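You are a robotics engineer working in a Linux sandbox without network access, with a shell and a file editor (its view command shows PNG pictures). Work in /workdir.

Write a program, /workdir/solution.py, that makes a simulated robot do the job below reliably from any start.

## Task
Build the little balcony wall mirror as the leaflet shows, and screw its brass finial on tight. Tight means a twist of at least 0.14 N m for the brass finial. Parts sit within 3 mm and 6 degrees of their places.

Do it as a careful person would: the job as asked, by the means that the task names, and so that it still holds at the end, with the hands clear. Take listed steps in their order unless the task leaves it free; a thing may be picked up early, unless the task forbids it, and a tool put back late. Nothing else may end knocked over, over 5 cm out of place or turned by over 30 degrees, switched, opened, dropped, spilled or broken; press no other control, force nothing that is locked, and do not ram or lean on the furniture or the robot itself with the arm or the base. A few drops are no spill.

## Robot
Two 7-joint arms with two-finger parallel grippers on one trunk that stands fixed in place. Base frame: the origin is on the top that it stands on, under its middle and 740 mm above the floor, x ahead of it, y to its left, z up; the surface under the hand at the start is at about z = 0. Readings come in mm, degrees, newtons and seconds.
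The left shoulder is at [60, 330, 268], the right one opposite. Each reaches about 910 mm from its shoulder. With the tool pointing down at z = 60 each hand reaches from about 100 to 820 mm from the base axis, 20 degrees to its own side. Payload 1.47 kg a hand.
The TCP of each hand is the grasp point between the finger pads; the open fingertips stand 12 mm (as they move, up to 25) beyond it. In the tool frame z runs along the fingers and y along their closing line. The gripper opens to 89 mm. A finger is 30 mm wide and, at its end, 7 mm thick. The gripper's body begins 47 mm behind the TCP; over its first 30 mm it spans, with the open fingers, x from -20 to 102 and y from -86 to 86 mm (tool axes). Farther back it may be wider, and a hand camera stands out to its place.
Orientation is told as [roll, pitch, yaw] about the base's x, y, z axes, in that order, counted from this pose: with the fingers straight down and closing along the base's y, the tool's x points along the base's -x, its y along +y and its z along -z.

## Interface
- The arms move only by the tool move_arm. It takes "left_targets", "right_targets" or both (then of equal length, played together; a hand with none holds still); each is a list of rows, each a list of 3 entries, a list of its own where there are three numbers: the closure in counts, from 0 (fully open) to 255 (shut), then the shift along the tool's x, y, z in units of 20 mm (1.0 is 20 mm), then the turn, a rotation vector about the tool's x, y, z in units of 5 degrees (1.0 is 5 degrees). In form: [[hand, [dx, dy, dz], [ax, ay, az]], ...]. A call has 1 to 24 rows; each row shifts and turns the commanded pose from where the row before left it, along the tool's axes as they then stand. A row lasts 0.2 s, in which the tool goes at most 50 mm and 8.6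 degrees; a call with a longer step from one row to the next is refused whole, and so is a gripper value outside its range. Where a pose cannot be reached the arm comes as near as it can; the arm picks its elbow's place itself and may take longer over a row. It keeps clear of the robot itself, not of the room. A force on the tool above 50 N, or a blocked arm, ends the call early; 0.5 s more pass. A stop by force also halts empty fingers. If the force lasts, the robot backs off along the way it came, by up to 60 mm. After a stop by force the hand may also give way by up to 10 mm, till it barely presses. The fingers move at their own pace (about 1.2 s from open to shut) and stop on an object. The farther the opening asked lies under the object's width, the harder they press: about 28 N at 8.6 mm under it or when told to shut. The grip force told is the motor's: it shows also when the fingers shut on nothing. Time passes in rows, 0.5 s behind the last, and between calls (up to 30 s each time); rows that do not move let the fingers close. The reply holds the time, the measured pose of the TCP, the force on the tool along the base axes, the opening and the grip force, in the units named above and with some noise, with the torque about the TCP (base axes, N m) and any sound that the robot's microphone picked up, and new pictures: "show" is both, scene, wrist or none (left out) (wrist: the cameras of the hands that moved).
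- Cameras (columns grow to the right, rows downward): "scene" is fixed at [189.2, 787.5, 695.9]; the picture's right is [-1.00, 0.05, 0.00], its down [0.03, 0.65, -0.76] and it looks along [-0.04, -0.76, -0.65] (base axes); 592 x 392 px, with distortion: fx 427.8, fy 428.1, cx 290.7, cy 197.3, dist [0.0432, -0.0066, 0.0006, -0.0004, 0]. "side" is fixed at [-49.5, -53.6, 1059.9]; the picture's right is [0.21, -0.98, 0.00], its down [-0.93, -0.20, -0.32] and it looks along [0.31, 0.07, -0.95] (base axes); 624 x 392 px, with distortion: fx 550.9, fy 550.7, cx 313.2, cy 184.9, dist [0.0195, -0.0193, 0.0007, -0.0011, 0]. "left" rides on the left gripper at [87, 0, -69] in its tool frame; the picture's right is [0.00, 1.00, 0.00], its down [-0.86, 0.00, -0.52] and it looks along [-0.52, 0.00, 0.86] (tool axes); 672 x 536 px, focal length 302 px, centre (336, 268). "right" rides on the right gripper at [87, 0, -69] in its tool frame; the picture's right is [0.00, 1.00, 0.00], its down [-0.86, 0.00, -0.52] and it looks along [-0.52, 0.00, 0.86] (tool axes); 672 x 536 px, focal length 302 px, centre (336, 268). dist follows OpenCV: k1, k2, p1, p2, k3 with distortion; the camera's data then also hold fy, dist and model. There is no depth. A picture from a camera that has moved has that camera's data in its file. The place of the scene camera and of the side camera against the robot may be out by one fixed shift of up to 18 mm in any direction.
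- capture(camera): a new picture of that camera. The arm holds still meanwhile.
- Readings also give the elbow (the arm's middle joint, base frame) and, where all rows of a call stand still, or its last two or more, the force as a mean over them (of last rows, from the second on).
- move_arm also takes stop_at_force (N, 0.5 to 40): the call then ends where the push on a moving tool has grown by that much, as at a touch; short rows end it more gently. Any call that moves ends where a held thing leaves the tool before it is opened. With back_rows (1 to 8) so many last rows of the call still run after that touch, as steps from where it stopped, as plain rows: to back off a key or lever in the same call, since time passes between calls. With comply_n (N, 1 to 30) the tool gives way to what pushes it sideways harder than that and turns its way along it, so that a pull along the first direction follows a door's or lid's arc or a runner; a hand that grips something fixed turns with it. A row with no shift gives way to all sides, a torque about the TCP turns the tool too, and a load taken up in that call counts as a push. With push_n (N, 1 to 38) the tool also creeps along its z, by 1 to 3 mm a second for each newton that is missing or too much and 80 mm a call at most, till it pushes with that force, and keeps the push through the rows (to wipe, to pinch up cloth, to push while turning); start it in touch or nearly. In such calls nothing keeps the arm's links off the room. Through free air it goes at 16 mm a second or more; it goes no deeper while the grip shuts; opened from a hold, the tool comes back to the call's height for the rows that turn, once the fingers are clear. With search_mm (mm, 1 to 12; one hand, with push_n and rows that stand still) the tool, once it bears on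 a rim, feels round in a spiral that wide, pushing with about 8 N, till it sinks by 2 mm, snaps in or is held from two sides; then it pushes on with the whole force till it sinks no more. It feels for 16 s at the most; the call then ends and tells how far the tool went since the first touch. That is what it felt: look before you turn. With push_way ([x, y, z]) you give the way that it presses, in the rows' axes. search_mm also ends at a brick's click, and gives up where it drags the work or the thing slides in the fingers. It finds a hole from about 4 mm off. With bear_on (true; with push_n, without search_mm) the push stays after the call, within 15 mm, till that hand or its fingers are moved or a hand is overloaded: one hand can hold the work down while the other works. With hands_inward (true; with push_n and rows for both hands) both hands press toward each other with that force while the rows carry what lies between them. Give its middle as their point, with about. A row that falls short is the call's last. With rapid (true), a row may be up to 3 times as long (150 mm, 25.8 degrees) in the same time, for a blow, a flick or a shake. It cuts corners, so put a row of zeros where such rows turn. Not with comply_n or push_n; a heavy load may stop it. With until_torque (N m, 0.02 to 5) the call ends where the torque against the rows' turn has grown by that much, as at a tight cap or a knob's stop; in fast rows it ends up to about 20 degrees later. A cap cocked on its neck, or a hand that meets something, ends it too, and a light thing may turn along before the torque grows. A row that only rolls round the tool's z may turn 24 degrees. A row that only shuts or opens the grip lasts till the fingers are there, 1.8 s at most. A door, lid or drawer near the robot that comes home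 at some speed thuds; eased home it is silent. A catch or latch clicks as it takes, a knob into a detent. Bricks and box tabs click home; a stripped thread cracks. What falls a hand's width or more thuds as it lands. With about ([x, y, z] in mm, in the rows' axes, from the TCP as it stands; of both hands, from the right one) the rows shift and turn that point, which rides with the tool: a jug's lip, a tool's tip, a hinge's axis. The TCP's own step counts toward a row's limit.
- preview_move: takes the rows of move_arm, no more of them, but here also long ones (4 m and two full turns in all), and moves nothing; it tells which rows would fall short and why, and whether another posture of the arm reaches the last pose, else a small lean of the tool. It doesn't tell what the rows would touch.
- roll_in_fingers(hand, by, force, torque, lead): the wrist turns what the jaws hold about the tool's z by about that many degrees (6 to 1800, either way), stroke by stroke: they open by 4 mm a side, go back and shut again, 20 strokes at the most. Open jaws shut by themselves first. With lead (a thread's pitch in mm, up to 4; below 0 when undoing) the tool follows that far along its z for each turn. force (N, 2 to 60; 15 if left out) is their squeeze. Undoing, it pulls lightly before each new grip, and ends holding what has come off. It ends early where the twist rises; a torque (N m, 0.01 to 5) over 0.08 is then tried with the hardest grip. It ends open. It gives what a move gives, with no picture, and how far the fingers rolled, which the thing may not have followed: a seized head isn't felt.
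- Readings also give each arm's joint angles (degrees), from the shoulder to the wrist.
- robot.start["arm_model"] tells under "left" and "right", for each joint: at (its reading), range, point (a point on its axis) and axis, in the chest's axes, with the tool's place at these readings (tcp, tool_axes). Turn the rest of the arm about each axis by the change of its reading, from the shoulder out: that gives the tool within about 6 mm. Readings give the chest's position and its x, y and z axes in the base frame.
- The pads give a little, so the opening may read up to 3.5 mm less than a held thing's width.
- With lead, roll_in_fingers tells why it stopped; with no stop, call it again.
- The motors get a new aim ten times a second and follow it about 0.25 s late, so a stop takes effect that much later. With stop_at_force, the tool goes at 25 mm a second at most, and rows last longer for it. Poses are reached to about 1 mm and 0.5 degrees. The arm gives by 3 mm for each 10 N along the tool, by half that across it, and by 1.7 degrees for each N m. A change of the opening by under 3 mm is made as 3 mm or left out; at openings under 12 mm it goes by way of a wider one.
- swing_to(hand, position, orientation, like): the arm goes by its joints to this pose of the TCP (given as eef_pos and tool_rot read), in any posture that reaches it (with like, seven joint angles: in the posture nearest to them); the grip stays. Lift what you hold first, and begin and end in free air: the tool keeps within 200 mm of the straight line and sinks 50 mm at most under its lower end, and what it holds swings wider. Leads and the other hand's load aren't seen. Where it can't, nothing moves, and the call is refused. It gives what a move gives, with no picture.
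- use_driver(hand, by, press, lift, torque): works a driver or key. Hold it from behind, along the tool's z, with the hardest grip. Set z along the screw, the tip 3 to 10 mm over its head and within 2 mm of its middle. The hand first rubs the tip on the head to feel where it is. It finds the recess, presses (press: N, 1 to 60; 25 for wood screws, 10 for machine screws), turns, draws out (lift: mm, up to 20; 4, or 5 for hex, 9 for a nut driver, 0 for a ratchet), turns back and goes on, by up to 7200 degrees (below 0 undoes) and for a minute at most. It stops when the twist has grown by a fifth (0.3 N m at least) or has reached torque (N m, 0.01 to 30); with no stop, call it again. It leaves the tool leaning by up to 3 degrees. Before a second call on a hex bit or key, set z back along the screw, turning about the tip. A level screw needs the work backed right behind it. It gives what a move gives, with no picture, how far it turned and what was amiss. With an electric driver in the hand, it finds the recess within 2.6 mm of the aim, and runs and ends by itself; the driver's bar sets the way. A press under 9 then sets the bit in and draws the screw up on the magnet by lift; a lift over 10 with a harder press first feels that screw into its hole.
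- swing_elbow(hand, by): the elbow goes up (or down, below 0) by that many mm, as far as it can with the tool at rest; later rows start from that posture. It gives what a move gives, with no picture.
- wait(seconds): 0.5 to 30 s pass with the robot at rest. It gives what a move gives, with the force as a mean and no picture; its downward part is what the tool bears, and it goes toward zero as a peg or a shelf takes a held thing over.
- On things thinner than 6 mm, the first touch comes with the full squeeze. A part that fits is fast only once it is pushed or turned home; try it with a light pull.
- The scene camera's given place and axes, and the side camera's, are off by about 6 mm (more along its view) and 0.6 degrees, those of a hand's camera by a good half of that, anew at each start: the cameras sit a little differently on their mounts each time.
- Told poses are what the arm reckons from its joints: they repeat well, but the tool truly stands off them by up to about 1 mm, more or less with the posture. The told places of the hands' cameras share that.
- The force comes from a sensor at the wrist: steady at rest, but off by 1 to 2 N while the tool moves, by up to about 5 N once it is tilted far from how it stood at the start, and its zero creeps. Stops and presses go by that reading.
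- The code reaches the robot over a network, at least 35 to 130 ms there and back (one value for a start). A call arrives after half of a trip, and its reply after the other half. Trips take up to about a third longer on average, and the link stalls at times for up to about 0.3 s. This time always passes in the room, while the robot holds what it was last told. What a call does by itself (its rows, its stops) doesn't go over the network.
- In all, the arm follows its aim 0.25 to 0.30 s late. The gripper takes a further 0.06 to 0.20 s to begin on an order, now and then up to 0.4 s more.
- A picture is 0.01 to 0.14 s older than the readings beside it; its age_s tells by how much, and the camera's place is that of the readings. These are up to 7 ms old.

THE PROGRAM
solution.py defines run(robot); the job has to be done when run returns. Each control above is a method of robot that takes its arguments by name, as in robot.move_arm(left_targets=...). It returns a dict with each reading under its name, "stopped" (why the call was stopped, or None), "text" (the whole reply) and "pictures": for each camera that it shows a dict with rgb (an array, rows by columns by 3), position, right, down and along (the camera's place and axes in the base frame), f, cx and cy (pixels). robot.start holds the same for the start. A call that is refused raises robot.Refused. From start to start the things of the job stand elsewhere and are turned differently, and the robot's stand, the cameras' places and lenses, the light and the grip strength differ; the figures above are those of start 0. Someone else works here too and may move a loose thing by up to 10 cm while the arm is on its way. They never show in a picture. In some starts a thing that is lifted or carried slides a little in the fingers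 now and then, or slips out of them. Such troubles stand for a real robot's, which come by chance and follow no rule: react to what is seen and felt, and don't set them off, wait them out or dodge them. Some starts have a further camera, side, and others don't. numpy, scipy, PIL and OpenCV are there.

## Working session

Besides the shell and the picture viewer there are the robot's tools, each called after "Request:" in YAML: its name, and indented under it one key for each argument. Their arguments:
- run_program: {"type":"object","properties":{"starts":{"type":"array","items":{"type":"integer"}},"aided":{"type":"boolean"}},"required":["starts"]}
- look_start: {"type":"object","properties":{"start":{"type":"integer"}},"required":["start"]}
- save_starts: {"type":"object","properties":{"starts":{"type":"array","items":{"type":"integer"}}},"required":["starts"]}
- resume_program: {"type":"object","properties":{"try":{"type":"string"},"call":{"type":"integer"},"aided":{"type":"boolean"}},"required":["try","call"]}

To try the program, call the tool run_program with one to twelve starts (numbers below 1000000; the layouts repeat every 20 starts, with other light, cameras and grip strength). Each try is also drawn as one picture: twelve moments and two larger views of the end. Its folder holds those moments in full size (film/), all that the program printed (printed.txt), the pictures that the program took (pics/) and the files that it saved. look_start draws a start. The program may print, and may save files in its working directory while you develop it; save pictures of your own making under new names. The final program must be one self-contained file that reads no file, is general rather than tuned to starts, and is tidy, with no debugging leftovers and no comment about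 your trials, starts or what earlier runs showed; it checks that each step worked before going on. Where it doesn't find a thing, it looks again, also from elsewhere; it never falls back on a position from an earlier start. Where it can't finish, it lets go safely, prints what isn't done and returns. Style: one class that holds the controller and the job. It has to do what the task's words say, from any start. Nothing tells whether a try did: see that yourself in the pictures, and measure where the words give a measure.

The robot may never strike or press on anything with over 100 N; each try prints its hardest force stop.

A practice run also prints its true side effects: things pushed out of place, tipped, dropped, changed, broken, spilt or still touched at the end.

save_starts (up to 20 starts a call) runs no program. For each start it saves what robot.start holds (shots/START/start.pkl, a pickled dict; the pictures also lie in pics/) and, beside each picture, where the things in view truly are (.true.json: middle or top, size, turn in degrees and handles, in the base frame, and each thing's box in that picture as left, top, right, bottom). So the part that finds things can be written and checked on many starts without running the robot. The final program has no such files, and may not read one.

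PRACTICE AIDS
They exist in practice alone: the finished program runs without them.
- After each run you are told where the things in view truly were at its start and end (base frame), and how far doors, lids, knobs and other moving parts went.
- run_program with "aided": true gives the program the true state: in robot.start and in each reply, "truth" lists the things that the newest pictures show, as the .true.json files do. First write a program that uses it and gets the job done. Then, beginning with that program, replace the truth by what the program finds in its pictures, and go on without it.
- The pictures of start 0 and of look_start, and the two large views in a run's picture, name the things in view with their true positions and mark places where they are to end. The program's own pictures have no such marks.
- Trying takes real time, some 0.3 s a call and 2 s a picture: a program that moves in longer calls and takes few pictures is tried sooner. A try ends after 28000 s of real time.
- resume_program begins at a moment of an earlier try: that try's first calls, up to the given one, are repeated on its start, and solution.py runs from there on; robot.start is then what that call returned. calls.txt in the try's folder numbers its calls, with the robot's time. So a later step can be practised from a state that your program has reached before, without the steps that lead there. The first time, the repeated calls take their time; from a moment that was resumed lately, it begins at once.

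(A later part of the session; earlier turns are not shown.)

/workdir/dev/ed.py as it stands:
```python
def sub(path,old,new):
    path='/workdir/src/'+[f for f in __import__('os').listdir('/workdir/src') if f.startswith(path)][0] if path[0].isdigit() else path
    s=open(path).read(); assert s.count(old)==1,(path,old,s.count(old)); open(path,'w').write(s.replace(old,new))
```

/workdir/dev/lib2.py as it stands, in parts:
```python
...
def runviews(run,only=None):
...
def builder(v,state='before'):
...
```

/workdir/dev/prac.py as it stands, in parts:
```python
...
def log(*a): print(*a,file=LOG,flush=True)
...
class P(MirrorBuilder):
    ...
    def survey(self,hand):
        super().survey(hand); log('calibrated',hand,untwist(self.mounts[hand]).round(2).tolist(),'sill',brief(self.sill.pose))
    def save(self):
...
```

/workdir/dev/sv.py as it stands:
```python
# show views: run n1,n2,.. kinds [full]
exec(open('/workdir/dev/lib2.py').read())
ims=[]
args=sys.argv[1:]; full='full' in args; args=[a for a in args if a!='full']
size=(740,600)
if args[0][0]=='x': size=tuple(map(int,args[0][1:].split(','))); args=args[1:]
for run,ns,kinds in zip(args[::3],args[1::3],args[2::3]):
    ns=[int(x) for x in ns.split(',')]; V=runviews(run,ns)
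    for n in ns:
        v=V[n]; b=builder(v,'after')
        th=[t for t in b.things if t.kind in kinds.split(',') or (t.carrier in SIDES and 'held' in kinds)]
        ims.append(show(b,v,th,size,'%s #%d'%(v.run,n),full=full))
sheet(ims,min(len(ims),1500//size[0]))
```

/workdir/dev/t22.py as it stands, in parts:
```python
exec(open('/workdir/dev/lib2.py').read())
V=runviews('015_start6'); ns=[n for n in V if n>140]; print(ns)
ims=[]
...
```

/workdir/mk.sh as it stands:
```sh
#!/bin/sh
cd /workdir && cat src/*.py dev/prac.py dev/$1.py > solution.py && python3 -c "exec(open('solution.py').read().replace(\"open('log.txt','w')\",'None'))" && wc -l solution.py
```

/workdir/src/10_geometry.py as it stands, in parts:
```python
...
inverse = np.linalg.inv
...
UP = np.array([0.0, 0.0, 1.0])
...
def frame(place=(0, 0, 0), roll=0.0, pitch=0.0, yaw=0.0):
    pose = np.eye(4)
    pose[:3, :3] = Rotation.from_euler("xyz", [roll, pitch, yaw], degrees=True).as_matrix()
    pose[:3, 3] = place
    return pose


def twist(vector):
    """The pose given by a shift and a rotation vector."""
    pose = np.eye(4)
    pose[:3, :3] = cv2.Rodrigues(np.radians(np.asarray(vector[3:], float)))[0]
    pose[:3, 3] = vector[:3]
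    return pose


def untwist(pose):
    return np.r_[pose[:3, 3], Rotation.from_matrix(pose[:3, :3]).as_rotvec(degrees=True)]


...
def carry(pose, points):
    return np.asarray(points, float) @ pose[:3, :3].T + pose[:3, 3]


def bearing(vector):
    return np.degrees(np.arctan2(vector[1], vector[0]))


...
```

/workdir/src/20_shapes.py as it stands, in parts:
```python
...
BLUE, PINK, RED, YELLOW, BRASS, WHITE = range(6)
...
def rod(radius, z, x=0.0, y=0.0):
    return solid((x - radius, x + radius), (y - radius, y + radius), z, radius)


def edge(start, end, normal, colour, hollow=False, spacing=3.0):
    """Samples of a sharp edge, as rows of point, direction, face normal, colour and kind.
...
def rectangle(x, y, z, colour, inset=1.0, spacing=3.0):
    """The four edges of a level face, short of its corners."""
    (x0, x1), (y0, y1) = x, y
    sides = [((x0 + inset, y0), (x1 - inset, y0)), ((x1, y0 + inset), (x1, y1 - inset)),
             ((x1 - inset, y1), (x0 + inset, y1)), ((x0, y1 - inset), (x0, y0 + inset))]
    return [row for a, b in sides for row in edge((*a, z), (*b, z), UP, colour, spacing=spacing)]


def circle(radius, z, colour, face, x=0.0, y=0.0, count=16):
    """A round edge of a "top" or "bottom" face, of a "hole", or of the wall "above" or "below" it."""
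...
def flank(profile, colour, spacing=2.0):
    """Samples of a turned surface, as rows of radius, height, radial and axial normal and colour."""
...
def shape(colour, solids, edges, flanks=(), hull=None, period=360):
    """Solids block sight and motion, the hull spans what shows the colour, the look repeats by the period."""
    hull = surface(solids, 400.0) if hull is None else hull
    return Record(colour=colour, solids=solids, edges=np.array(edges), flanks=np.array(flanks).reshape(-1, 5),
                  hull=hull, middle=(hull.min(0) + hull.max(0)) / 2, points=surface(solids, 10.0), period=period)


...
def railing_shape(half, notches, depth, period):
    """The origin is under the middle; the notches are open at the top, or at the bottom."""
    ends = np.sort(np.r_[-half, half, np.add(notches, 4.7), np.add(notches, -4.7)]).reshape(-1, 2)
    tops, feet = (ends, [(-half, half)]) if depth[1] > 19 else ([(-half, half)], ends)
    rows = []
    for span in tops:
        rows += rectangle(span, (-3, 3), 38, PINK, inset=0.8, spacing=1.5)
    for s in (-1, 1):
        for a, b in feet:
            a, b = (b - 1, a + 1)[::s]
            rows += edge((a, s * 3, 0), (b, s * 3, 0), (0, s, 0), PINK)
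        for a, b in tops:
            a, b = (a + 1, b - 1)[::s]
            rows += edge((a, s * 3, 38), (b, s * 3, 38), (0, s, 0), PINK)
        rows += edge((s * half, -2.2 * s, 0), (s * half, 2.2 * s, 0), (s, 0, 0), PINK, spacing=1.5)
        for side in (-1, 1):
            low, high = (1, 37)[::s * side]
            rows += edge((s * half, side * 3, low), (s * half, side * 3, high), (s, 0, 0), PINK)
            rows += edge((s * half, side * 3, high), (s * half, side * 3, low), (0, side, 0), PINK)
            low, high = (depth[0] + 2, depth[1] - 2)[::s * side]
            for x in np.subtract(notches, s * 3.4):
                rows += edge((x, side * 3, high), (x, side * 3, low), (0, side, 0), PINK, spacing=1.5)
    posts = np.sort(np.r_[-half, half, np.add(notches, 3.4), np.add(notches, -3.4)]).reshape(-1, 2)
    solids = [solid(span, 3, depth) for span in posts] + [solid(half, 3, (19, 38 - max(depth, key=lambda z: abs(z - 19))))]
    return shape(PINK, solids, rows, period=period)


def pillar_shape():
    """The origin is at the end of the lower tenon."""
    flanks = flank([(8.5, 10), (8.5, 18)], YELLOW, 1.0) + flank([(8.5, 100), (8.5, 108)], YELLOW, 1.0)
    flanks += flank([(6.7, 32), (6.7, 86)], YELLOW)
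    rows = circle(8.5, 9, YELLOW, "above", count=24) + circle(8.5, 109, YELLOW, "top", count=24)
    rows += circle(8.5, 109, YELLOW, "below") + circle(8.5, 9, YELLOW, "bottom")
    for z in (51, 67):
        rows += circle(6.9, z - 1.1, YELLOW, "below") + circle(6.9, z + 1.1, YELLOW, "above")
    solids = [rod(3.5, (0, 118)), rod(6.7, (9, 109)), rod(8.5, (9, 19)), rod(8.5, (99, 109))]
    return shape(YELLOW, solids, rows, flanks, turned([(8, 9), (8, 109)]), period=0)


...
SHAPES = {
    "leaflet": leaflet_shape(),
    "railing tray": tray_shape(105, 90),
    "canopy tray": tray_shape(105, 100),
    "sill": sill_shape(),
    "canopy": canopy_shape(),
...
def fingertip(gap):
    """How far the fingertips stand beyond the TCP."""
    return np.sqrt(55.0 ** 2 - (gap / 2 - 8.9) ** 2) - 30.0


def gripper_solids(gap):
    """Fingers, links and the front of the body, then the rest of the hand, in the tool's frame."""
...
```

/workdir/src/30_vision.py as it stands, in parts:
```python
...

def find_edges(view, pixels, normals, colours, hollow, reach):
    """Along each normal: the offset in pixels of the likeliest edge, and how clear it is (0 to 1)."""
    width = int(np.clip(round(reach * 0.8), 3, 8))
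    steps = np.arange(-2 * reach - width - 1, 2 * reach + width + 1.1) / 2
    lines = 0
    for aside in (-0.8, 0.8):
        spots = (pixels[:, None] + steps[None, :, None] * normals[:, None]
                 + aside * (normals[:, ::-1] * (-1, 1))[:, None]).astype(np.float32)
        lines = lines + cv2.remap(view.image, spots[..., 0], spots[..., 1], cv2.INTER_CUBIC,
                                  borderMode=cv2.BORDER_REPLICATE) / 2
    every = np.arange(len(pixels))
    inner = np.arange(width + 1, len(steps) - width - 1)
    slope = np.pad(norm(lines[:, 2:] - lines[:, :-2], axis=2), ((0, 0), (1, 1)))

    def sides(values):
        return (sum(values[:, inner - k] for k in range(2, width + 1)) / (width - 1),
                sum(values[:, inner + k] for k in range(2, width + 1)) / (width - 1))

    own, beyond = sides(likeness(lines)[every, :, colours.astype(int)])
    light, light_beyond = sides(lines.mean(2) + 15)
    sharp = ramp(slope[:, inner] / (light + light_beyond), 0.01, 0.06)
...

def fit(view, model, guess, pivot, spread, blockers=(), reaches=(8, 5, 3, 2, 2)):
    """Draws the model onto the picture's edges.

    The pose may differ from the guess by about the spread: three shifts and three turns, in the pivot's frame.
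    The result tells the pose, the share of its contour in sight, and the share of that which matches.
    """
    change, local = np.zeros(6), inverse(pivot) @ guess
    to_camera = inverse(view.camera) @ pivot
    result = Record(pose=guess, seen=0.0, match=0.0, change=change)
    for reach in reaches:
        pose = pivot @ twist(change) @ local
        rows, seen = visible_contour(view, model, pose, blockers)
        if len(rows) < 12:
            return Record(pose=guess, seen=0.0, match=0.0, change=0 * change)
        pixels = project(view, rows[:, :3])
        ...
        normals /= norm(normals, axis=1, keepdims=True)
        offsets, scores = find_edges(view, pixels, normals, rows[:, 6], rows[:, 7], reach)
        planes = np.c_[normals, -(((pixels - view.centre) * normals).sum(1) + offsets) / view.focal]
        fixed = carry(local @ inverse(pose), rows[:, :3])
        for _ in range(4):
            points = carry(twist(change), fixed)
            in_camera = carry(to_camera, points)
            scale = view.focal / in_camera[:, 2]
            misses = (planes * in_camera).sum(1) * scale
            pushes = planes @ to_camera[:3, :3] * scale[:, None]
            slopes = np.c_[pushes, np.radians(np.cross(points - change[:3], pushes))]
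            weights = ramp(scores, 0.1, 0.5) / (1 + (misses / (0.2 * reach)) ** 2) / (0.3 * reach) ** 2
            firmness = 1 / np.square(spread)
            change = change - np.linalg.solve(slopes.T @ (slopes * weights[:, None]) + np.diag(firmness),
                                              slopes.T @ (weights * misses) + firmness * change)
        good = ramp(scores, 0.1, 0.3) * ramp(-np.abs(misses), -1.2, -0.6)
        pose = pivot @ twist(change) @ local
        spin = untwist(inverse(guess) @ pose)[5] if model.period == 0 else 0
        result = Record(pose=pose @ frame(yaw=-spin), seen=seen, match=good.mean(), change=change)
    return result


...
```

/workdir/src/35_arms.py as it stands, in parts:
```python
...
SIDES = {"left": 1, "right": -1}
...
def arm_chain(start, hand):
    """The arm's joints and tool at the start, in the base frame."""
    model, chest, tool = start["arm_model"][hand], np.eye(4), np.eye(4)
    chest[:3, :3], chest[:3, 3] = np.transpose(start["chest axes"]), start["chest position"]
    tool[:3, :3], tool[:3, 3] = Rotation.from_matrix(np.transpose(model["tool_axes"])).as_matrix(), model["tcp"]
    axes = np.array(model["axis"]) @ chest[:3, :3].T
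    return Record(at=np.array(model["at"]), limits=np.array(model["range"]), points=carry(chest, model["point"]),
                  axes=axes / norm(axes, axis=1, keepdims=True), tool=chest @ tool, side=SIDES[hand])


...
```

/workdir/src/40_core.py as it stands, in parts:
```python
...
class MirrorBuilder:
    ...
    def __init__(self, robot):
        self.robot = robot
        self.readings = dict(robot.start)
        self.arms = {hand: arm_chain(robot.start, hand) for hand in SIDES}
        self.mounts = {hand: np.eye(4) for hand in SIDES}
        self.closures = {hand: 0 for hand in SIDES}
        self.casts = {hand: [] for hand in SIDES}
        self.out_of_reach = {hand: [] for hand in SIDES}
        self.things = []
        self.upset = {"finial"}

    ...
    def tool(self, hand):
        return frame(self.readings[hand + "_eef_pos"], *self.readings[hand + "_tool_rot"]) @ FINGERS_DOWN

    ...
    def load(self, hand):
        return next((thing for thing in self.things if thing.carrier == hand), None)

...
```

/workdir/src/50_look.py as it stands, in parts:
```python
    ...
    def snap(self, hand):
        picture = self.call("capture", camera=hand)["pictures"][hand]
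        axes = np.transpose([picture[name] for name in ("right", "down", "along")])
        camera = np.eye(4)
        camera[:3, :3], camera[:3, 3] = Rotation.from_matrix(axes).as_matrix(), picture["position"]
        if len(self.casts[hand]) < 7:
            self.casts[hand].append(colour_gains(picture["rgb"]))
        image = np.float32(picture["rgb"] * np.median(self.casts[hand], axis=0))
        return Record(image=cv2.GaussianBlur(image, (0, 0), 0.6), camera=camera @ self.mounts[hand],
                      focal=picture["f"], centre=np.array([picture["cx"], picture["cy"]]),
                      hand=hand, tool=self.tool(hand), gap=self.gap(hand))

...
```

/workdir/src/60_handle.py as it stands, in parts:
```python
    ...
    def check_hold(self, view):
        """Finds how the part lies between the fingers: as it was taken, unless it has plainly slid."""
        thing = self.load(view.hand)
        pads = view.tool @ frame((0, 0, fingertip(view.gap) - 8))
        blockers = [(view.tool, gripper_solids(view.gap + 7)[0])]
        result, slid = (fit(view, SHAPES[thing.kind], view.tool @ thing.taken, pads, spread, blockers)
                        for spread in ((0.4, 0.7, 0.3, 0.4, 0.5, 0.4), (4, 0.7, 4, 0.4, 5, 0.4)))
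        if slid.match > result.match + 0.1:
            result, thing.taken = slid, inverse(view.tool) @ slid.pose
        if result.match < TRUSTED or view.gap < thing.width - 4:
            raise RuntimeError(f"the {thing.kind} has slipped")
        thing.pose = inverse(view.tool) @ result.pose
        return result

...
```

View /workdir/pics/a.png

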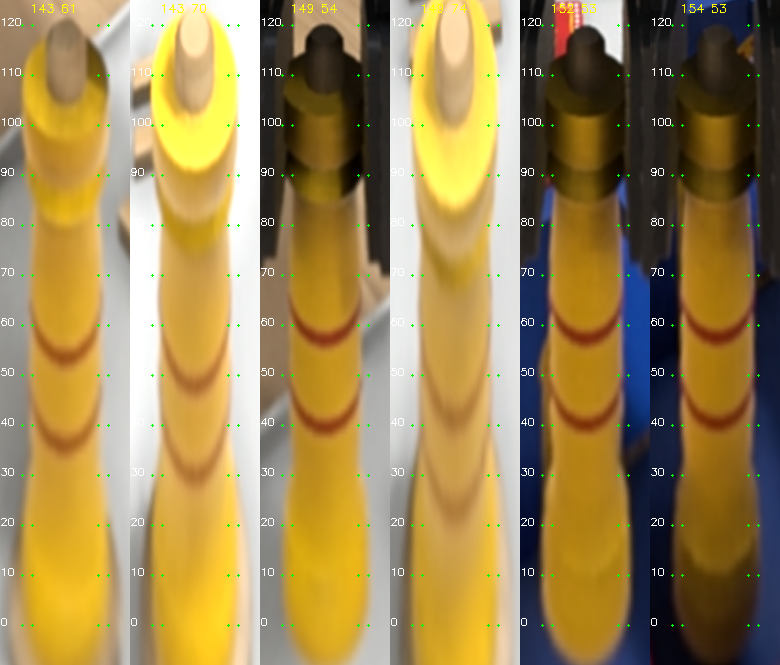

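```bash
cd /workdir; python3 - <<'E'
exec(open('dev/ed.py').read())
sub('20','flanks += flank([(6.7, 32), (6.7, 86)], YELLOW)','flanks += flank([(6.9, 36), (7.15, 48), (7.15, 70), (6.9, 82)], YELLOW)')
sub('20','circle(6.9, z - 1.1, YELLOW, "below") + circle(6.9, z + 1.1, YELLOW, "above")','circle(7.25, z - 1.1, YELLOW, "below") + circle(7.25, z + 1.1, YELLOW, "above")')
sub('20','rod(6.7, (9, 109))','rod(6.9, (9, 109))')
E
cat > dev/t23.py <<'E'
exec(open('/workdir/dev/lib2.py').read())
import inspect
src=open('/workdir/src/30_vision.py').read()
fe=src[src.index('def find_edges'):src.index('def fit(')]
for G in (1.0,1.5,2.2):
    exec(fe.replace('lines[:, 2:] - lines[:, :-2]','lin[:, 2:] - lin[:, :-2]').replace('    every =','    lin=np.maximum(lines,0)**G/np.maximum(lines.mean((1,2),keepdims=True),10)**(G-1)/G\n    every ='))
    print('gamma',G)
    for run in ('015_start6','015_start0'):
        V=runviews(run); last=None; out=[]
        for n,v in V.items():
            b=builder(v,'before'); th=b.load(v.hand)
            if not th: last=None; continue
            if last is None: last=th.pose; out.append('\n'+th.kind[:5])
            pads=v.tool@frame((0,0,fingertip(v.gap)-8))
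            r=fit(v,SHAPES[th.kind],v.tool@last,pads,(4,1.5,4,0.4,1,0.4),[(v.tool,gripper_solids(v.gap+7)[0])])
            out.append('%.2f %s'%(r.match,r.change.round(1)))
        print(*out)
E
python3 dev/t23.py
```

```text
gamma 1.0

short 0.87 [-0.7 -0.8  0.5 -0.4  0.8 -0.3] 0.77 [ 0.1 -0.4  0.5  0.1  1.6 -0.3] 0.81 [ 0.8 -0.4 -0.3  0.1  1.3 -0.2] 
short 0.90 [-0.5 -0.4 -0.6 -0.1 -0.2 -0.3] 0.75 [ 1.3 -0.  -2.3 -0.1  0.4 -0.3] 0.74 [ 1.1 -0.  -2.1  0.1  0.4 -0.3] 
long  0.74 [-1.2  1.1 -1.8  0.1  1.8 -0.2] 0.72 [ 0.6  1.3 -0.6  0.1  0.7 -0.3] 0.75 [ 2.2  1.5  0.9  0.1 -1.4 -0.1] 
pilla 0.63 [-3.   0.4  2.8  0.4  1.2 -0. ] 0.49 [-1.6 -1.6  1.8  0.2  1.4 -0. ] 0.47 [-3.1 -1.6  3.3  0.1  1.9 -0. ]

short 0.88 [-0.3  0.9  0.  -0.  -0.4  0.1] 0.82 [ 0.1 -0.8 -0.4  0.2 -0.1  0.1] 0.79 [ 0.2 -0.9 -0.7 -0.4 -0.2 -0.1] 
short 0.84 [ 2.1  0.4 -3.8  0.   0.1  0.5] 0.89 [ 2.1 -1.4 -4.4  0.  -0.1  0.2] 0.87 [ 2.5 -1.2 -4.8  0.   0.2  0.2] 
long  0.83 [ 1.1  1.6 -2.5 -0.1  0.   0.1] 0.80 [-0.1 -0.6 -3.8  0.1  0.   0.1] 0.80 [ 1.6 -1.  -4.3  0.4  1.8  0. ]
gamma 1.5

short 0.84 [-2.8 -0.7  2.1 -0.3  0.6 -0.3] 0.86 [-0.9 -0.3  1.9 -0.   2.4 -0.3] 0.81 [-0.3 -0.3  1.1  0.   2.1 -0.3] 
short 0.89 [-0.2 -0.4 -0.9  0.  -0.1 -0.3] 0.71 [ 1.  -0.1 -2.  -0.1  0.3 -0.1] 0.67 [ 0.9 -0.1 -1.9  0.1  0.3 -0. ] 
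long  0.73 [-1.3  1.1 -1.9  0.1  2.  -0.2] 0.69 [ 0.9  1.3 -0.4  0.1  0.2 -0.3] 0.84 [ 1.7  1.7  6.2  0.1  0.  -0.1] 
pilla 0.62 [-2.4  0.4  2.   0.4  1.2 -0. ] 0.55 [-1.6 -1.6  1.8  0.3  1.3 -0. ] 0.49 [-3.1 -1.6  3.3  0.2  1.8 -0. ]

short 0.85 [-0.3  0.9 -0.1  0.  -0.2  0.2] 0.77 [-0.2 -0.7 -0.2  0.1 -0.1 -0. ] 0.86 [-0.2 -0.8 -0.4 -0.4 -0.2  0. ] 
short 0.89 [ 2.   0.4 -3.7 -0.   0.1  0.4] 0.90 [ 1.8 -1.4 -4.2  0.1 -0.1  0.2] 0.90 [ 2.  -1.2 -4.3  0.1  0.1  0.2] 
long  0.84 [ 1.1  1.6 -2.3 -0.1  0.2  0. ] 0.80 [-0.9 -0.6 -2.4  0.2  0.2  0.2] 0.80 [ 1.2 -1.  -2.2  0.4  0.3  0. ]
gamma 2.2

short 0.82 [-3.5 -0.6  3.  -0.2  1.3 -0.3] 0.82 [-5.3 -0.2  5.7  0.1  1.8 -0.3] 0.84 [-1.4 -0.2  2.6 -0.1  2.9 -0.3] 
short 0.74 [ 0.  -0.5 -1.1  0.  -0.1 -0.1] 0.71 [ 0.6 -0.1 -1.7 -0.   0.3 -0. ] 0.68 [ 0.6  0.3 -1.5 -0.1  0.3 -0.8] 
long  0.61 [-0.7  1.2 -1.1  0.1  0.5 -0.1] 0.66 [ 1.   1.2 -0.4  0.1 -0.  -0.3] 0.83 [ 1.8  1.8  8.4  0.1  0.2 -0.2] 
pilla 0.60 [-2.3  0.4  1.8  0.4  1.2 -0. ] 0.58 [-2.  -1.5  2.2  0.3  1.3 -0. ] 0.52 [-3.2 -1.7  3.3  0.3  1.6 -0. ]

short 0.83 [-1.7  0.9  1.   0.  -0.1  0.2] 0.76 [-0.8 -0.7  0.5 -0.1 -0.2 -0.1] 0.87 [-0.9 -0.8  0.4 -0.4 -0.1 -0. ] 
short 0.88 [ 1.9  0.4 -3.5  0.   0.1  0.3] 0.90 [ 1.3 -1.4 -3.7  0.2 -0.1  0.1] 0.90 [ 1.4 -1.2 -3.7  0.2 -0.   0.2] 
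long  0.84 [ 0.8  1.6 -1.6 -0.2  0.4  0. ] 0.79 [-1.6 -0.6 -1.2  0.2  0.3  0.2] 0.80 [ 0.5 -0.9 -0.3  0.4  0.  -0. ]
```

```bash
cd /workdir; cat > dev/t24.py <<'E'
exec(open('/workdir/dev/lib2.py').read())
V=runviews('015_start0'); ims=[]
for n,v in V.items():
    b=builder(v,'before')
    if not b.load(v.hand): continue
    print(n,untwist(inverse(v.tool)@v.camera).round(2),v.readings['left_force'],v.gap)
    im=(255*np.clip(v.image[130:330,306:366,::-1]/255,0,1)**0.5).astype(np.uint8)
    im=cv2.resize(im,None,fx=2.7,fy=2.7,interpolation=cv2.INTER_CUBIC); im[:,81]=(0,255,0); cv2.putText(im,str(n),(2,14),0,0.5,(255,255,255)); ims.append(im)
cv2.imwrite('/workdir/pics/a.png',np.hstack(ims))
E
python3 dev/t24.py
```

```text
46 [ 88.    -0.14 -70.74 -24.3  -24.07  87.62] [-0.1, 0.3, -0.5] 6.1
51 [ 87.81  -1.7  -70.43 -24.34 -24.09  87.54] [-0.3, 0.1, 0.1] 6.1
53 [ 87.71  -1.8  -70.46 -24.35 -24.1   87.56] [-0.2, 0.0, 0.0] 6.1
73 [ 88.46  -0.03 -70.31 -24.29 -24.04  87.59] [-0.1, 0.1, -0.4] 6.1
78 [ 87.97  -1.94 -70.33 -24.38 -24.16  87.5 ] [-0.3, -0.2, 0.0] 6.1
80 [ 87.98  -1.64 -70.32 -24.36 -24.12  87.55] [-0.5, -0.4, -0.1] 6.1
103 [ 88.46  -0.12 -70.27 -24.41 -24.    87.5 ] [0.2, 0.2, 0.0] 6.1
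106 [ 86.39  -2.04 -69.87 -24.46 -24.16  87.58] [-0.4, -0.1, 0.0] 6.1
108 [ 86.43  -2.45 -69.74 -24.45 -24.18  87.5 ] [-0.2, -0.1, -0.2] 6.1
```

View /workdir/pics/a.png

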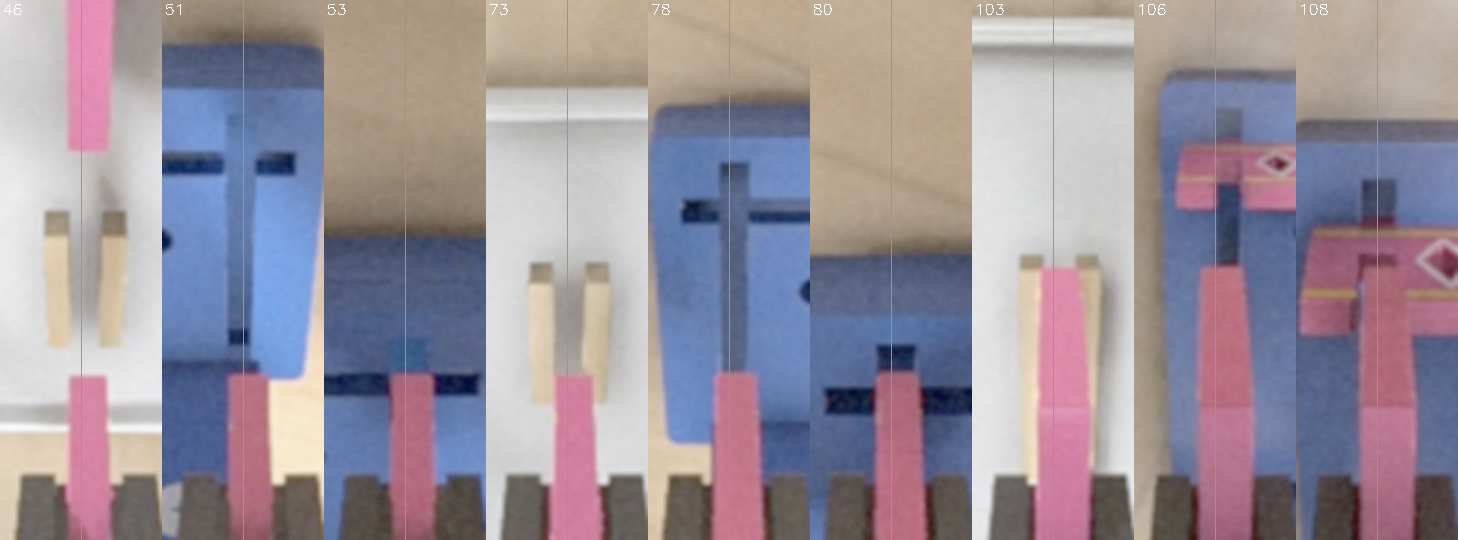

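```bash
cd /workdir; cat > dev/t25.py <<'E'
exec(open('/workdir/dev/lib2.py').read())
import json
for run in ('015_start0','015_start6'):
  V=runviews(run); F=sorted(f for f in glob.glob('/workdir/runs/%s/pics/*.json'%run) if '000_' not in f and 'true' not in f)
  for (n,v),f in zip(V.items(),F):
    j=json.load(open(f)); c=np.array(j['position']); d=c-carry(v.tool,(87,0,-69)); R=np.transpose([j[k] for k in('right','down','along')])
    print(run[-1],n,v.hand[0],v.tool[:3,3].round(),'hd %.0f'%(bearing(v.tool[:3,1])-90),'base',d.round(1),'tool',(d@v.tool[:3,:3]).round(1),Rotation.from_matrix(v.tool[:3,:3].T@R).as_rotvec(degrees=True).round(1))
E
python3 dev/t25.py | head -50
```

```text
0 4 r [ 259. -220.  400.] hd 0 base [1.6 0.1 0.3] tool [-1.6  0.1 -0.2] [-24.4 -24.4  87.5]
0 6 r [ 360. -200.  370.] hd -180 base [0.6 0.3 0.4] tool [ 0.7 -0.3 -0.3] [-24.4 -24.5  87.5]
0 9 r [ 189. -230.  300.] hd -225 base [0.8 0.4 0.3] tool [ 0.3 -0.8 -0.2] [-24.4 -24.4  87.5]
0 13 r [289.  42. 288.] hd -256 base [ 1.   0.3 -0.1] tool [-0.1 -1.   0.1] [-24.5 -24.5  87.5]
0 15 r [356. -14. 323.] hd -191 base [0.5 0.5 0.6] tool [ 0.4 -0.5 -0.6] [-24.3 -24.4  87.4]
0 17 r [264. -46. 260.] hd -126 base [ 0.9 -0.3  0.5] tool [ 0.5  0.9 -0.4] [-24.4 -24.4  87.6]
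0 19 r [264.  56. 325.] hd -61 base [ 1.2 -0.2  0.4] tool [-0.8  0.9 -0.4] [-24.4 -24.4  87.5]
0 21 r [327.   4. 285.] hd 4 base [1.5 0.5 0.5] tool [-1.2  0.3 -1. ] [-24.4 -24.3  87.6]
0 24 l [360. 200. 370.] hd -180 base [0.4 1.  1.4] tool [ 0.6 -1.  -1.3] [-24.3 -24.4  87.6]
0 26 l [280. -39. 285.] hd -105 base [0.7 0.8 1.3] tool [ 1.3  0.4 -0.9] [-24.4 -24.4  87.5]
0 28 l [349.  10. 322.] hd -170 base [0.6 1.2 1.3] tool [ 0.8 -1.1 -1.3] [-24.4 -24.4  87.6]
0 30 l [256.  50. 261.] hd -235 base [0.8 1.4 0.8] tool [-0.3 -1.4 -1. ] [-24.5 -24.6  87.5]
0 32 l [264. -47. 322.] hd 60 base [0.8 1.3 1.3] tool [-1.5 -0.  -1.3] [-24.5 -24.4  87.5]
0 34 l [334.  -1. 286.] hd -5 base [1.3 1.3 1.5] tool [-0.6  1.4 -1.8] [-24.4 -24.3  87.5]
0 38 l [264. 316. 160.] hd -91 base [0.8 1.1 1.7] tool [ 0.5  0.7 -2. ] [-24.4 -24.4  87.6]
0 40 l [265. 313.  83.] hd -91 base [0.8 1.  1.8] tool [ 0.3  0.7 -2. ] [-24.4 -24.4  87.5]
0 46 l [265. 313. 109.] hd -91 base [0.8 1.2 1.9] tool [ 0.5  0.8 -2.2] [-24.3 -24.3  87.6]
0 51 l [357. -46. 131.] hd -158 base [0.6 1.1 1.7] tool [ 0.4 -0.8 -1.9] [-24.4 -24.4  87.5]
0 53 l [358. -45.  70.] hd -158 base [0.5 1.1 1.7] tool [ 0.3 -0.9 -1.9] [-24.4 -24.4  87.5]
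0 65 l [267. 404. 161.] hd -91 base [1.1 1.1 1.6] tool [ 0.8  1.1 -1.7] [-24.4 -24.4  87.6]
0 67 l [267. 403.  82.] hd -91 base [0.9 1.1 1.6] tool [ 0.8  0.8 -1.8] [-24.4 -24.3  87.6]
0 73 l [267. 402. 107.] hd -92 base [0.9 1.3 1.6] tool [ 1.   0.9 -1.8] [-24.3 -24.3  87.5]
0 78 l [302.  75. 130.] hd -158 base [0.4 1.2 1.7] tool [ 0.5 -1.  -1.8] [-24.4 -24.4  87.4]
0 80 l [303.  75.  67.] hd -158 base [0.5 1.  1.7] tool [ 0.5 -0.7 -1.8] [-24.4 -24.4  87.5]
0 95 l [329. 371. 159.] hd -91 base [0.6 0.6 1.5] tool [ 0.6  0.6 -1.5] [-24.3 -24.3  87.6]
0 97 l [327. 372.  80.] hd -91 base [0.6 0.8 1.8] tool [ 0.8  0.6 -1.8] [-24.4 -24.3  87.5]
0 103 l [326. 372. 108.] hd -91 base [0.8 1.  1.7] tool [ 1.   0.8 -1.7] [-24.4 -24.3  87.4]
0 106 l [348. -21. 162.] hd -248 base [0.6 1.4 1.3] tool [-1.1 -1.1 -1.3] [-24.5 -24.4  87.5]
0 108 l [345. -20.  95.] hd -248 base [1.  1.5 1.2] tool [-1.  -1.5 -1.2] [-24.5 -24.5  87.4]
6 4 r [ 260. -220.  400.] hd 0 base [-0.3  0.8  0.6] tool [ 0.3  0.8 -0.6] [-24.4 -24.5  87.5]
6 6 r [ 360. -200.  369.] hd -180 base [-0.3  0.9  0.7] tool [-0.2 -0.9 -0.7] [-24.4 -24.3  87.5]
6 9 r [ 189. -230.  300.] hd -225 base [-0.4  1.2  0.2] tool [-1.  -0.5 -0.7] [-24.4 -24.4  87.6]
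6 12 r [ 260. -220.  400.] hd -0 base [0.  1.3 0.7] tool [-0.   1.3 -0.7] [-24.3 -24.5  87.6]
6 14 r [ 360. -200.  370.] hd -180 base [-0.5  1.   0.4] tool [-0.4 -1.  -0.5] [-24.4 -24.4  87.6]
6 17 r [ 190. -230.  300.] hd -225 base [-0.4  1.2  0.5] tool [-0.8 -0.6 -0.9] [-24.4 -24.4  87.6]
6 20 r [ 340. -451.  370.] hd -180 base [-0.4  1.3  0.2] tool [-0.3 -1.3 -0.3] [-24.5 -24.3  87.6]
6 22 r [380.   1. 400.] hd -180 base [-0.2  0.7  0.8] tool [-0.1 -0.7 -0.8] [-24.4 -24.4  87.6]
6 24 r [ 299. -400.  380.] hd -270 base [0.3 1.3 0.2] tool [-1.3 -0.3 -0.4] [-24.4 -24.3  87.6]
6 26 r [ 330. -100.  380.] hd -90 base [0.2 0.8 0.5] tool [ 0.9  0.2 -0.4] [-24.4 -24.4  87.7]
6 28 r [199.  -0. 420.] hd -30 base [0.8 0.8 0.5] tool [-0.3  1.1 -0.5] [-24.3 -24.4  87.7]
6 30 r [217.  92. 289.] hd -245 base [-0.3  1.5  0.3] tool [-1.3 -0.4 -0.8] [-24.3 -24.4  87.5]
6 32 r [292.  48. 330.] hd -179 base [-0.6  1.   0.5] tool [-0.6 -1.  -0.5] [-24.4 -24.3  87.6]
6 34 r [214.  -7. 266.] hd -114 base [0.1 0.7 0.6] tool [ 0.9 -0.2 -0.2] [-24.4 -24.5  87.6]
6 36 r [201.  93. 329.] hd -49 base [0.5 0.7 0.6] tool [ 0.2  0.8 -0.7] [-24.4 -24.5  87.7]
6 38 r [276.  65. 293.] hd 16 base [-0.1  1.  -0.1] tool [-0.2  1.   0. ] [-24.4 -24.5  87.7]
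6 41 l [360. 200. 370.] hd -180 base [-1.3  0.9  1.3] tool [-1.  -0.9 -1.5] [-24.5 -24.3  87.6]
6 43 l [223.   9. 287.] hd -108 base [-1.2  0.3  1.2] tool [ 0.3 -1.2 -1.2] [-24.4 -24.4  87.6]
6 45 l [296.  55. 325.] hd -173 base [-1.2  0.7  1.4] tool [-1.1 -0.8 -1.4] [-24.4 -24.4  87.6]
6 47 l [204.  99. 262.] hd -238 base [-0.9  1.1  1.1] tool [-0.9  0.2 -1.6] [-24.5 -24.4  87.5]
6 49 l [203.   2. 324.] hd 57 base [-1.2  1.2  2.1] tool [-0.4  1.6 -2.1] [-24.3 -24.4  87.5]
```

```bash
cd /workdir; python3 - <<'E'
exec(open('dev/ed.py').read())
sub('50','''        axes = np.transpose([picture[name] for name in ("right", "down", "along")])
        camera = np.eye(4)
        camera[:3, :3], camera[:3, 3] = Rotation.from_matrix(axes).as_matrix(), picture["position"]
''','''        if self.mounts[hand] is None:
            camera = pose_of(picture["position"], [picture[name] for name in ("right", "down", "along")])
            self.mounts[hand] = inverse(self.tool(hand)) @ camera
''')
sub('50','camera=camera @ self.mounts[hand],','camera=self.tool(hand) @ self.mounts[hand],')
sub('40','self.mounts = {hand: np.eye(4) for hand in SIDES}','self.mounts = {hand: None for hand in SIDES}')
sub('10','''def twist(vector):''','''def pose_of(place, axes):
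    pose = frame(place)
    pose[:3, :3] = Rotation.from_matrix(np.transpose(axes)).as_matrix()
    return pose


def twist(vector):''')
sub('35','''    model, chest, tool = start["arm_model"][hand], np.eye(4), np.eye(4)
    chest[:3, :3], chest[:3, 3] = np.transpose(start["chest axes"]), start["chest position"]
    tool[:3, :3], tool[:3, 3] = Rotation.from_matrix(np.transpose(model["tool_axes"])).as_matrix(), model["tcp"]
''','''    model, chest = start["arm_model"][hand], pose_of(start["chest position"], start["chest axes"])
    tool = pose_of(model["tcp"], model["tool_axes"])
''')
sub('30','''    The result tells''','''    Blur and glare swell or shrink a whole outline a little, which is fitted along.
    The result tells''')
sub('30','change, local = np.zeros(6), inverse(pivot) @ guess','change, local, firmness = np.zeros(7), inverse(pivot) @ guess, 1 / np.square((*spread, 0.3))')
sub('30','''            misses = (planes * in_camera).sum(1) * scale
''','''            misses = (planes * in_camera).sum(1) * scale + change[6]
''')
sub('30','np.radians(np.cross(points - change[:3], pushes))]','np.radians(np.cross(points - change[:3], pushes)), np.ones(len(points))]')
sub('30','''            firmness = 1 / np.square(spread)
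''','')
sub('10','np.asarray(vector[3:], float)','np.asarray(vector[3:6], float)')
sub('20','rows += edge((s * half, -2.2 * s, 0), (s * half, 2.2 * s, 0), (s, 0, 0), PINK, spacing=1.5)','rows += edge((s * half, -2 * s, 0), (s * half, 2 * s, 0), (s, 0, 0), PINK, spacing=0.6)')
sub('20','''        rows += rectangle(span, (-3, 3), 38, PINK, inset=0.8, spacing=1.5)
''','''        rows += rectangle(span, (-3, 3), 38, PINK, inset=0.8, spacing=2)
''')
sub('20','''        for side in (-1, 1):
            low, high = (1, 37)''','''        rows += edge((s * half, -2 * s, 38), (s * half, 2 * s, 38), UP, PINK, spacing=0.8)
        for side in (-1, 1):
            low, high = (1, 37)''')
sub('60','(4, 0.7, 4, 0.4, 5, 0.4)','(0.8, 0.7, 4, 0.4, 5, 0.4)')
sub('dev/prac.py',"untwist(self.mounts[hand]).round(2).tolist()","untwist(self.mounts[hand]).round(1).tolist()")
E
./mk.sh run_a
```

```text
1350 solution.py
```

Request:
run_program:
  starts: [0,6]
  aided: true

```text
start 0: the program ran to its end; ended at 226 s after 152 calls; force stops 0; side effects: jh pillar1 is still touched; picture: runs/016_start0/film.png
truly, at the start (base frame, mm): mirror wall sill middle [303.0, 4.0, 88.0], turned 111.0 degrees; short railing middle [266.0, 381.0, 24.0], turned -91.0 degrees; short railing middle [264.0, 285.0, 24.0], turned -91.0 degrees; long railing middle [325.0, 332.0, 24.0], turned -91.0 degrees; turned pillar middle [213.0, 375.0, 66.0], turned -91.0 degrees; turned pillar middle [211.0, 295.0, 66.0], turned -91.0 degrees; red canopy middle [356.0, -262.0, 16.0], turned -91.0 degrees; white dome middle [247.0, -237.0, 19.0], turned 76.0 degrees; brass finial middle [101.0, -181.0, 10.0], turned -151.0 degrees; balcony mirror leaflet middle [589.0, -231.0,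 133.0], turned -95.0 degrees; canopy tray middle [317.0, -262.0, 7.0], turned -91.0 degrees; railing tray middle [270.0, 333.0, 8.0], turned -91.0 degrees
truly, at the end (base frame, mm): mirror wall sill middle [305.0, 3.0, 88.0], turned 111.0 degrees; short railing middle [286.0, 67.0, 30.0], turned -158.0 degrees; short railing middle [334.0, -56.0, 30.0], turned -158.0 degrees; long railing middle [332.0, 14.0, 30.0], turned 111.0 degrees; turned pillar middle [328.0, -37.0, 148.0], turned 163.0 degrees; turned pillar middle [211.0, 295.0, 66.0], turned -91.0 degrees; red canopy middle [356.0, -262.0, 16.0], turned -91.0 degrees; white dome middle [247.0, -237.0, 19.0], turned 76.0 degrees; brass finial middle [101.0, -181.0, 10.0], turned -151.0 degrees; canopy tray middle [317.0, -262.0, 7.0], turned -91.0 degrees; balcony mirror leaflet middle [589.0, -231.0, 133.0], turned -95.0 degrees; railing tray middle [270.0, 333.0, 8.0], turned -91.0 degrees
uper().check_hold(view)
           ~~~~~~~~~~~~~~~~~~^^^^^^
  File "solution.py", line 1200, in check_hold
    raise RuntimeError(f"the {thing.kind} has slipped")
RuntimeError: the pillar has slipped

start 6: the program ran to its end; ended at 253 s after 149 calls; force stops 0; side effects: jh pillar1 is still touched; picture: runs/016_start6/film.png
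truly, at the start (base frame, mm): mirror wall sill middle [233.0, 60.0, 88.0], turned -156.0 degrees; short railing middle [264.0, 485.0, 24.0], turned -90.0 degrees; short railing middle [264.0, 389.0, 24.0], turned -90.0 degrees; long railing middle [324.0, 436.0, 24.0], turned -90.0 degrees; turned pillar middle [211.0, 477.0, 66.0], turned -90.0 degrees; turned pillar middle [211.0, 397.0, 66.0], turned -90.0 degrees; red canopy middle [299.0, -150.0, 16.0], turned -90.0 degrees; white dome middle [204.0, -105.0, 19.0], turned -90.0 degrees; brass finial middle [116.0, -88.0, 10.0], turned -7.0 degrees; balcony mirror leaflet middle [519.0, -133.0, 133.0], turned -89.0 degrees; railing tray middle [269.0, 437.0, 8.0], turned -90.0 degrees; canopy tray middle [260.0, -150.0, 7.0], turned -90.0 degrees
truly, at the end (base frame, mm): mirror wall sill middle [234.0, 63.0, 88.0], turned -156.0 degrees; short railing middle [171.0, 41.0, 30.0], turned -66.0 degrees; short railing middle [292.0, 94.0, 30.0], turned -67.0 degrees; long railing middle [222.0, 90.0, 30.0], turned -156.0 degrees; turned pillar middle [271.0, 88.0, 146.0], turned 116.0 degrees; turned pillar middle [211.0, 397.0, 66.0], turned -91.0 degrees; red canopy middle [299.0, -150.0, 16.0], turned -90.0 degrees; white dome middle [204.0, -105.0, 19.0], turned -90.0 degrees; brass finial middle [116.0, -88.0, 10.0], turned -7.0 degrees; canopy tray middle [260.0, -150.0, 7.0], turned -90.0 degrees; balcony mirror leaflet middle [519.0, -133.0, 133.0], turned -89.0 degrees; railing tray middle [269.0, 437.0, 8.0], turned -90.0 degrees
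uper().check_hold(view)
           ~~~~~~~~~~~~~~~~~~^^^^^^
  File "solution.py", line 1200, in check_hold
    raise RuntimeError(f"the {thing.kind} has slipped")
RuntimeError: the pillar has slipped
```

```bash
cd /workdir; cat > dev/lg.sh <<'E'
#!/bin/sh
# lg.sh run [from-pattern] [lines]
sed -n "/${2:-==== STEP}/,\$p" /workdir/runs/$1/log.txt | grep -v " review \|sill True\|^    [ ~^]*[~^]$\|^  File\|^    [a-z]" | sed 's/ T \[[^]]*\]//' | cut -c1-${W:-170} | head -${3:-60}
E
chmod +x dev/lg.sh; for s in 0 6; do grep calib runs/016_start$s/log.txt; dev/lg.sh 016_start$s; done
```

```text
calibrated right [82.0, 2.6, -68.2, -24.8, -24.1, 87.6] sill [292.5  -0.5   0.5] y111.7 t0.1
calibrated left [87.5, -1.1, -69.7, -24.4, -24.1, 87.6] sill [292.3  -0.8   0.5] y111.4 t0.1
==== STEP short railing
plan left short railing [264.1 286.1   4.4] y-91.6 t0.1 2.8s 1 previews cost 9.0 tool [264.9 315.2  49.5] hd -92 lean -15 local [-29.1   0.   45.1]
#48 hold short railing m0.86 s1.00 [-0.45, 0.19, 0.03, -0.12, -0.1, 0.02, 0.03] gap 6.1
#53 hold short railing m0.74 s1.00 [-0.2, 0.19, -0.0, 0.27, -0.1, 0.24, 0.1] gap 6.1
#56 hold short railing m0.82 s1.00 [-0.26, 0.12, 0.08, -0.09, -0.16, -0.05, 0.24] gap 6.1
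PRESS short railing short 0.6 at [361.2, -44.3, 60.7] F [-0.2, -0.3, -0.2] #60
PRESS short railing short 3.4 at [361.9, -43.8, 56.7] F [-0.2, 0.1, 0.6] #62
==== STEP short railing
plan left short railing [266.  381.8   5.3] y-91.3 t0.0 6.2s 1 previews cost 7.4 tool [266.5 403.5  50.8] hd -91 lean -10 local [-21.7   0.   45.4]
#79 hold short railing m0.84 s1.00 [-0.03, 0.42, -0.27, -0.1, 0.34, 0.36, 0.02] gap 6.1
#84 hold short railing m0.86 s1.00 [0.12, 0.51, -0.29, 0.05, 0.58, 0.28, 0.3] gap 6.1
#87 hold short railing m0.86 s1.00 [0.09, 0.46, -0.32, 0.04, 0.54, 0.27, 0.22] gap 6.1
PRESS short railing short 0.6 at [305.9, 76.2, 61.5] F [-0.1, -0.1, -0.2] #91
PRESS short railing short 3.0 at [306.5, 76.3, 56.6] F [-0.2, -0.3, 0.8] #93
==== STEP long railing
plan left long railing [325.3 330.7   4.6] y88.6 t0.1 8.9s 1 previews cost 9.2 tool [326.2 365.5  49.9] hd -91 lean -10 local [-34.7   0.   45.4]
#110 hold long railing m0.85 s1.00 [-0.15, 0.31, -0.08, 0.03, -0.33, 0.19, 0.06] gap 6.1
#113 hold long railing m0.79 s1.00 [-0.09, 0.22, -0.18, 0.16, -0.17, 0.1, 0.11] gap 6.1
#116 hold long railing m0.78 s1.00 [-0.1, 0.25, -0.31, -0.01, -0.23, 0.14, 0.04] gap 6.1
#116 sill False 0.99 [0.0, 0.0, 0.0, -0.0, 0.0, 0.0] z0.16
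PRESS long railing short 2.8 at [343.9, -17.7, 63.9] F [0.0, 0.0, 0.6] #120
PRESS long railing short 2.9 at [344.1, -17.5, 64.0] F [0.4, 0.1, 0.2] #123
PRESS long railing short -0.3 at [344.1, -16.8, 60.8] F [0.1, 0.1, 0.0] #126
PRESS long railing short 7.2 at [344.9, -18.4, 60.6] F [0.2, 0.3, -0.5] #128
PRESS long railing short 3.0 at [344.9, -16.5, 56.4] F [-0.1, -0.7, 1.1] #131
==== STEP pillar
plan left pillar [212.9 375.4   7.3] y-13.0 t0.2 8.8s 1 previews cost 5.9 tool [212.7 375.2 120.3] hd -88 lean 0 local [  0.   0. 113.]
#149 hold pillar m0.64 s1.00 [-0.33, -0.07, -0.06, 0.02, 0.16, -0.0, -0.27] gap 16.3
Traceback (most recent call last):
RuntimeError: the pillar has slipped

calibrated right [82.9, -1.3, -60.3, -24.3, -24.6, 87.7] sill [236.2  49.6   1.1] y-155.7 t0.2
calibrated left [86.9, -2.9, -66.6, -24.5, -24.4, 87.6] sill [237.5  49.8   0.9] y-155.9 t0.1
==== STEP short railing
plan left short railing [264.5 388.9   4.9] y-90.6 t0.2 3.2s 1 previews cost 10.7 tool [264.8 417.8  50.2] hd -91 lean -15 local [-29.1   0.   45.1]
#48 hold short railing m0.91 s1.00 [-0.23, -0.32, 0.04, -0.03, -0.48, -0.08, -0.42] gap 6.1
#53 hold short railing m0.88 s1.00 [0.14, -0.31, -0.13, 0.3, -0.37, 0.03, -0.44] gap 6.1
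#56 hold short railing m0.88 s1.00 [0.24, -0.29, -0.23, 0.21, -0.38, 0.02, -0.4] gap 6.1
PRESS short railing short 3.5 at [278.6, 118.1, 62.7] F [-0.3, 0.6, 0.8] #60
PRESS short railing short 0.2 at [278.8, 119.2, 59.4] F [0.1, 0.3, -0.2] #63
PRESS short railing short 3.3 at [278.4, 120.6, 55.6] F [-0.1, 0.0, 1.0] #65
==== STEP short railing
plan left short railing [264.8 485.3   6.1] y-90.6 t0.1 6.6s 1 previews cost 8.1 tool [265.  507.1  51.5] hd -91 lean -10 local [-21.7   0.   45.4]
#82 hold short railing m0.90 s1.00 [0.35, -0.13, -0.13, 0.22, -0.29, 0.29, -0.53] gap 6.1
#87 hold short railing m0.78 s1.00 [0.35, -0.06, -0.2, -0.04, -0.08, 0.2, -0.27] gap 6.1
#90 hold short railing m0.81 s1.00 [0.26, -0.15, -0.2, 0.05, -0.26, 0.06, -0.22] gap 6.1
PRESS short railing short -0.3 at [161.7, 58.5, 60.3] F [0.2, 0.3, -0.1] #94
PRESS short railing short 2.9 at [161.5, 58.7, 56.2] F [-0.1, 0.5, 0.8] #96
==== STEP long railing
plan left long railing [324.7 435.    4.2] y89.6 t0.1 8.2s 1 previews cost 9.1 tool [324.9 460.3  49. ] hd 90 lean 20 local [25.4  0.  44.7]
#115 hold long railing m0.83 s1.00 [0.15, -0.2, -0.1, -0.07, 0.18, 0.17, -0.31] gap 6.1
#118 hold long railing m0.87 s1.00 [0.14, -0.24, -0.04, -0.06, 0.11, 0.14, -0.35] gap 6.1
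#121 hold long railing m0.88 s1.00 [0.2, -0.24, -0.03, -0.04, 0.04, 0.09, -0.37] gap 6.1
#121 sill False 0.97 [0.0, 0.0, 0.0, 0.0, 0.0, -0.0] z-0.50
PRESS long railing short -1.1 at [245.1, 99.6, 59.0] F [0.5, 0.0, -0.3] #126
PRESS long railing short 4.6 at [246.9, 100.1, 56.7] F [-0.2, 0.0, 0.2] #128
==== STEP pillar
plan left pillar [211.8 477.6   7.5] y6.0 t0.3 10.7s 1 previews cost 6.0 tool [211.3 478.  120.5] hd 51 lean 0 local [  0.   0. 113.]
#146 hold pillar m0.63 s1.00 [0.28, 0.34, 0.31, -0.07, 0.36, 0.0, -0.33] gap 16.3
Traceback (most recent call last):
RuntimeError: the pillar has slipped
```

```bash
cd /workdir; python3 dev/sv.py x300,700 016_start6 146,149 held 016_start0 149,152 held; cp pics/a.png pics/b.png;  python3 dev/sv.py x740,560 016_start6 121,149 sill full; python3 -c "
import cv2,numpy as np
a=cv2.imread('pics/b.png');b=cv2.imread('pics/a.png');w=max(a.shape[1],b.shape[1])
cv2.imwrite('pics/a.png',np.vstack([np.pad(x,((0,0),(0,w-x.shape[1]),(0,0))) for x in (a,b)]))"
```

```text
(no output)
```

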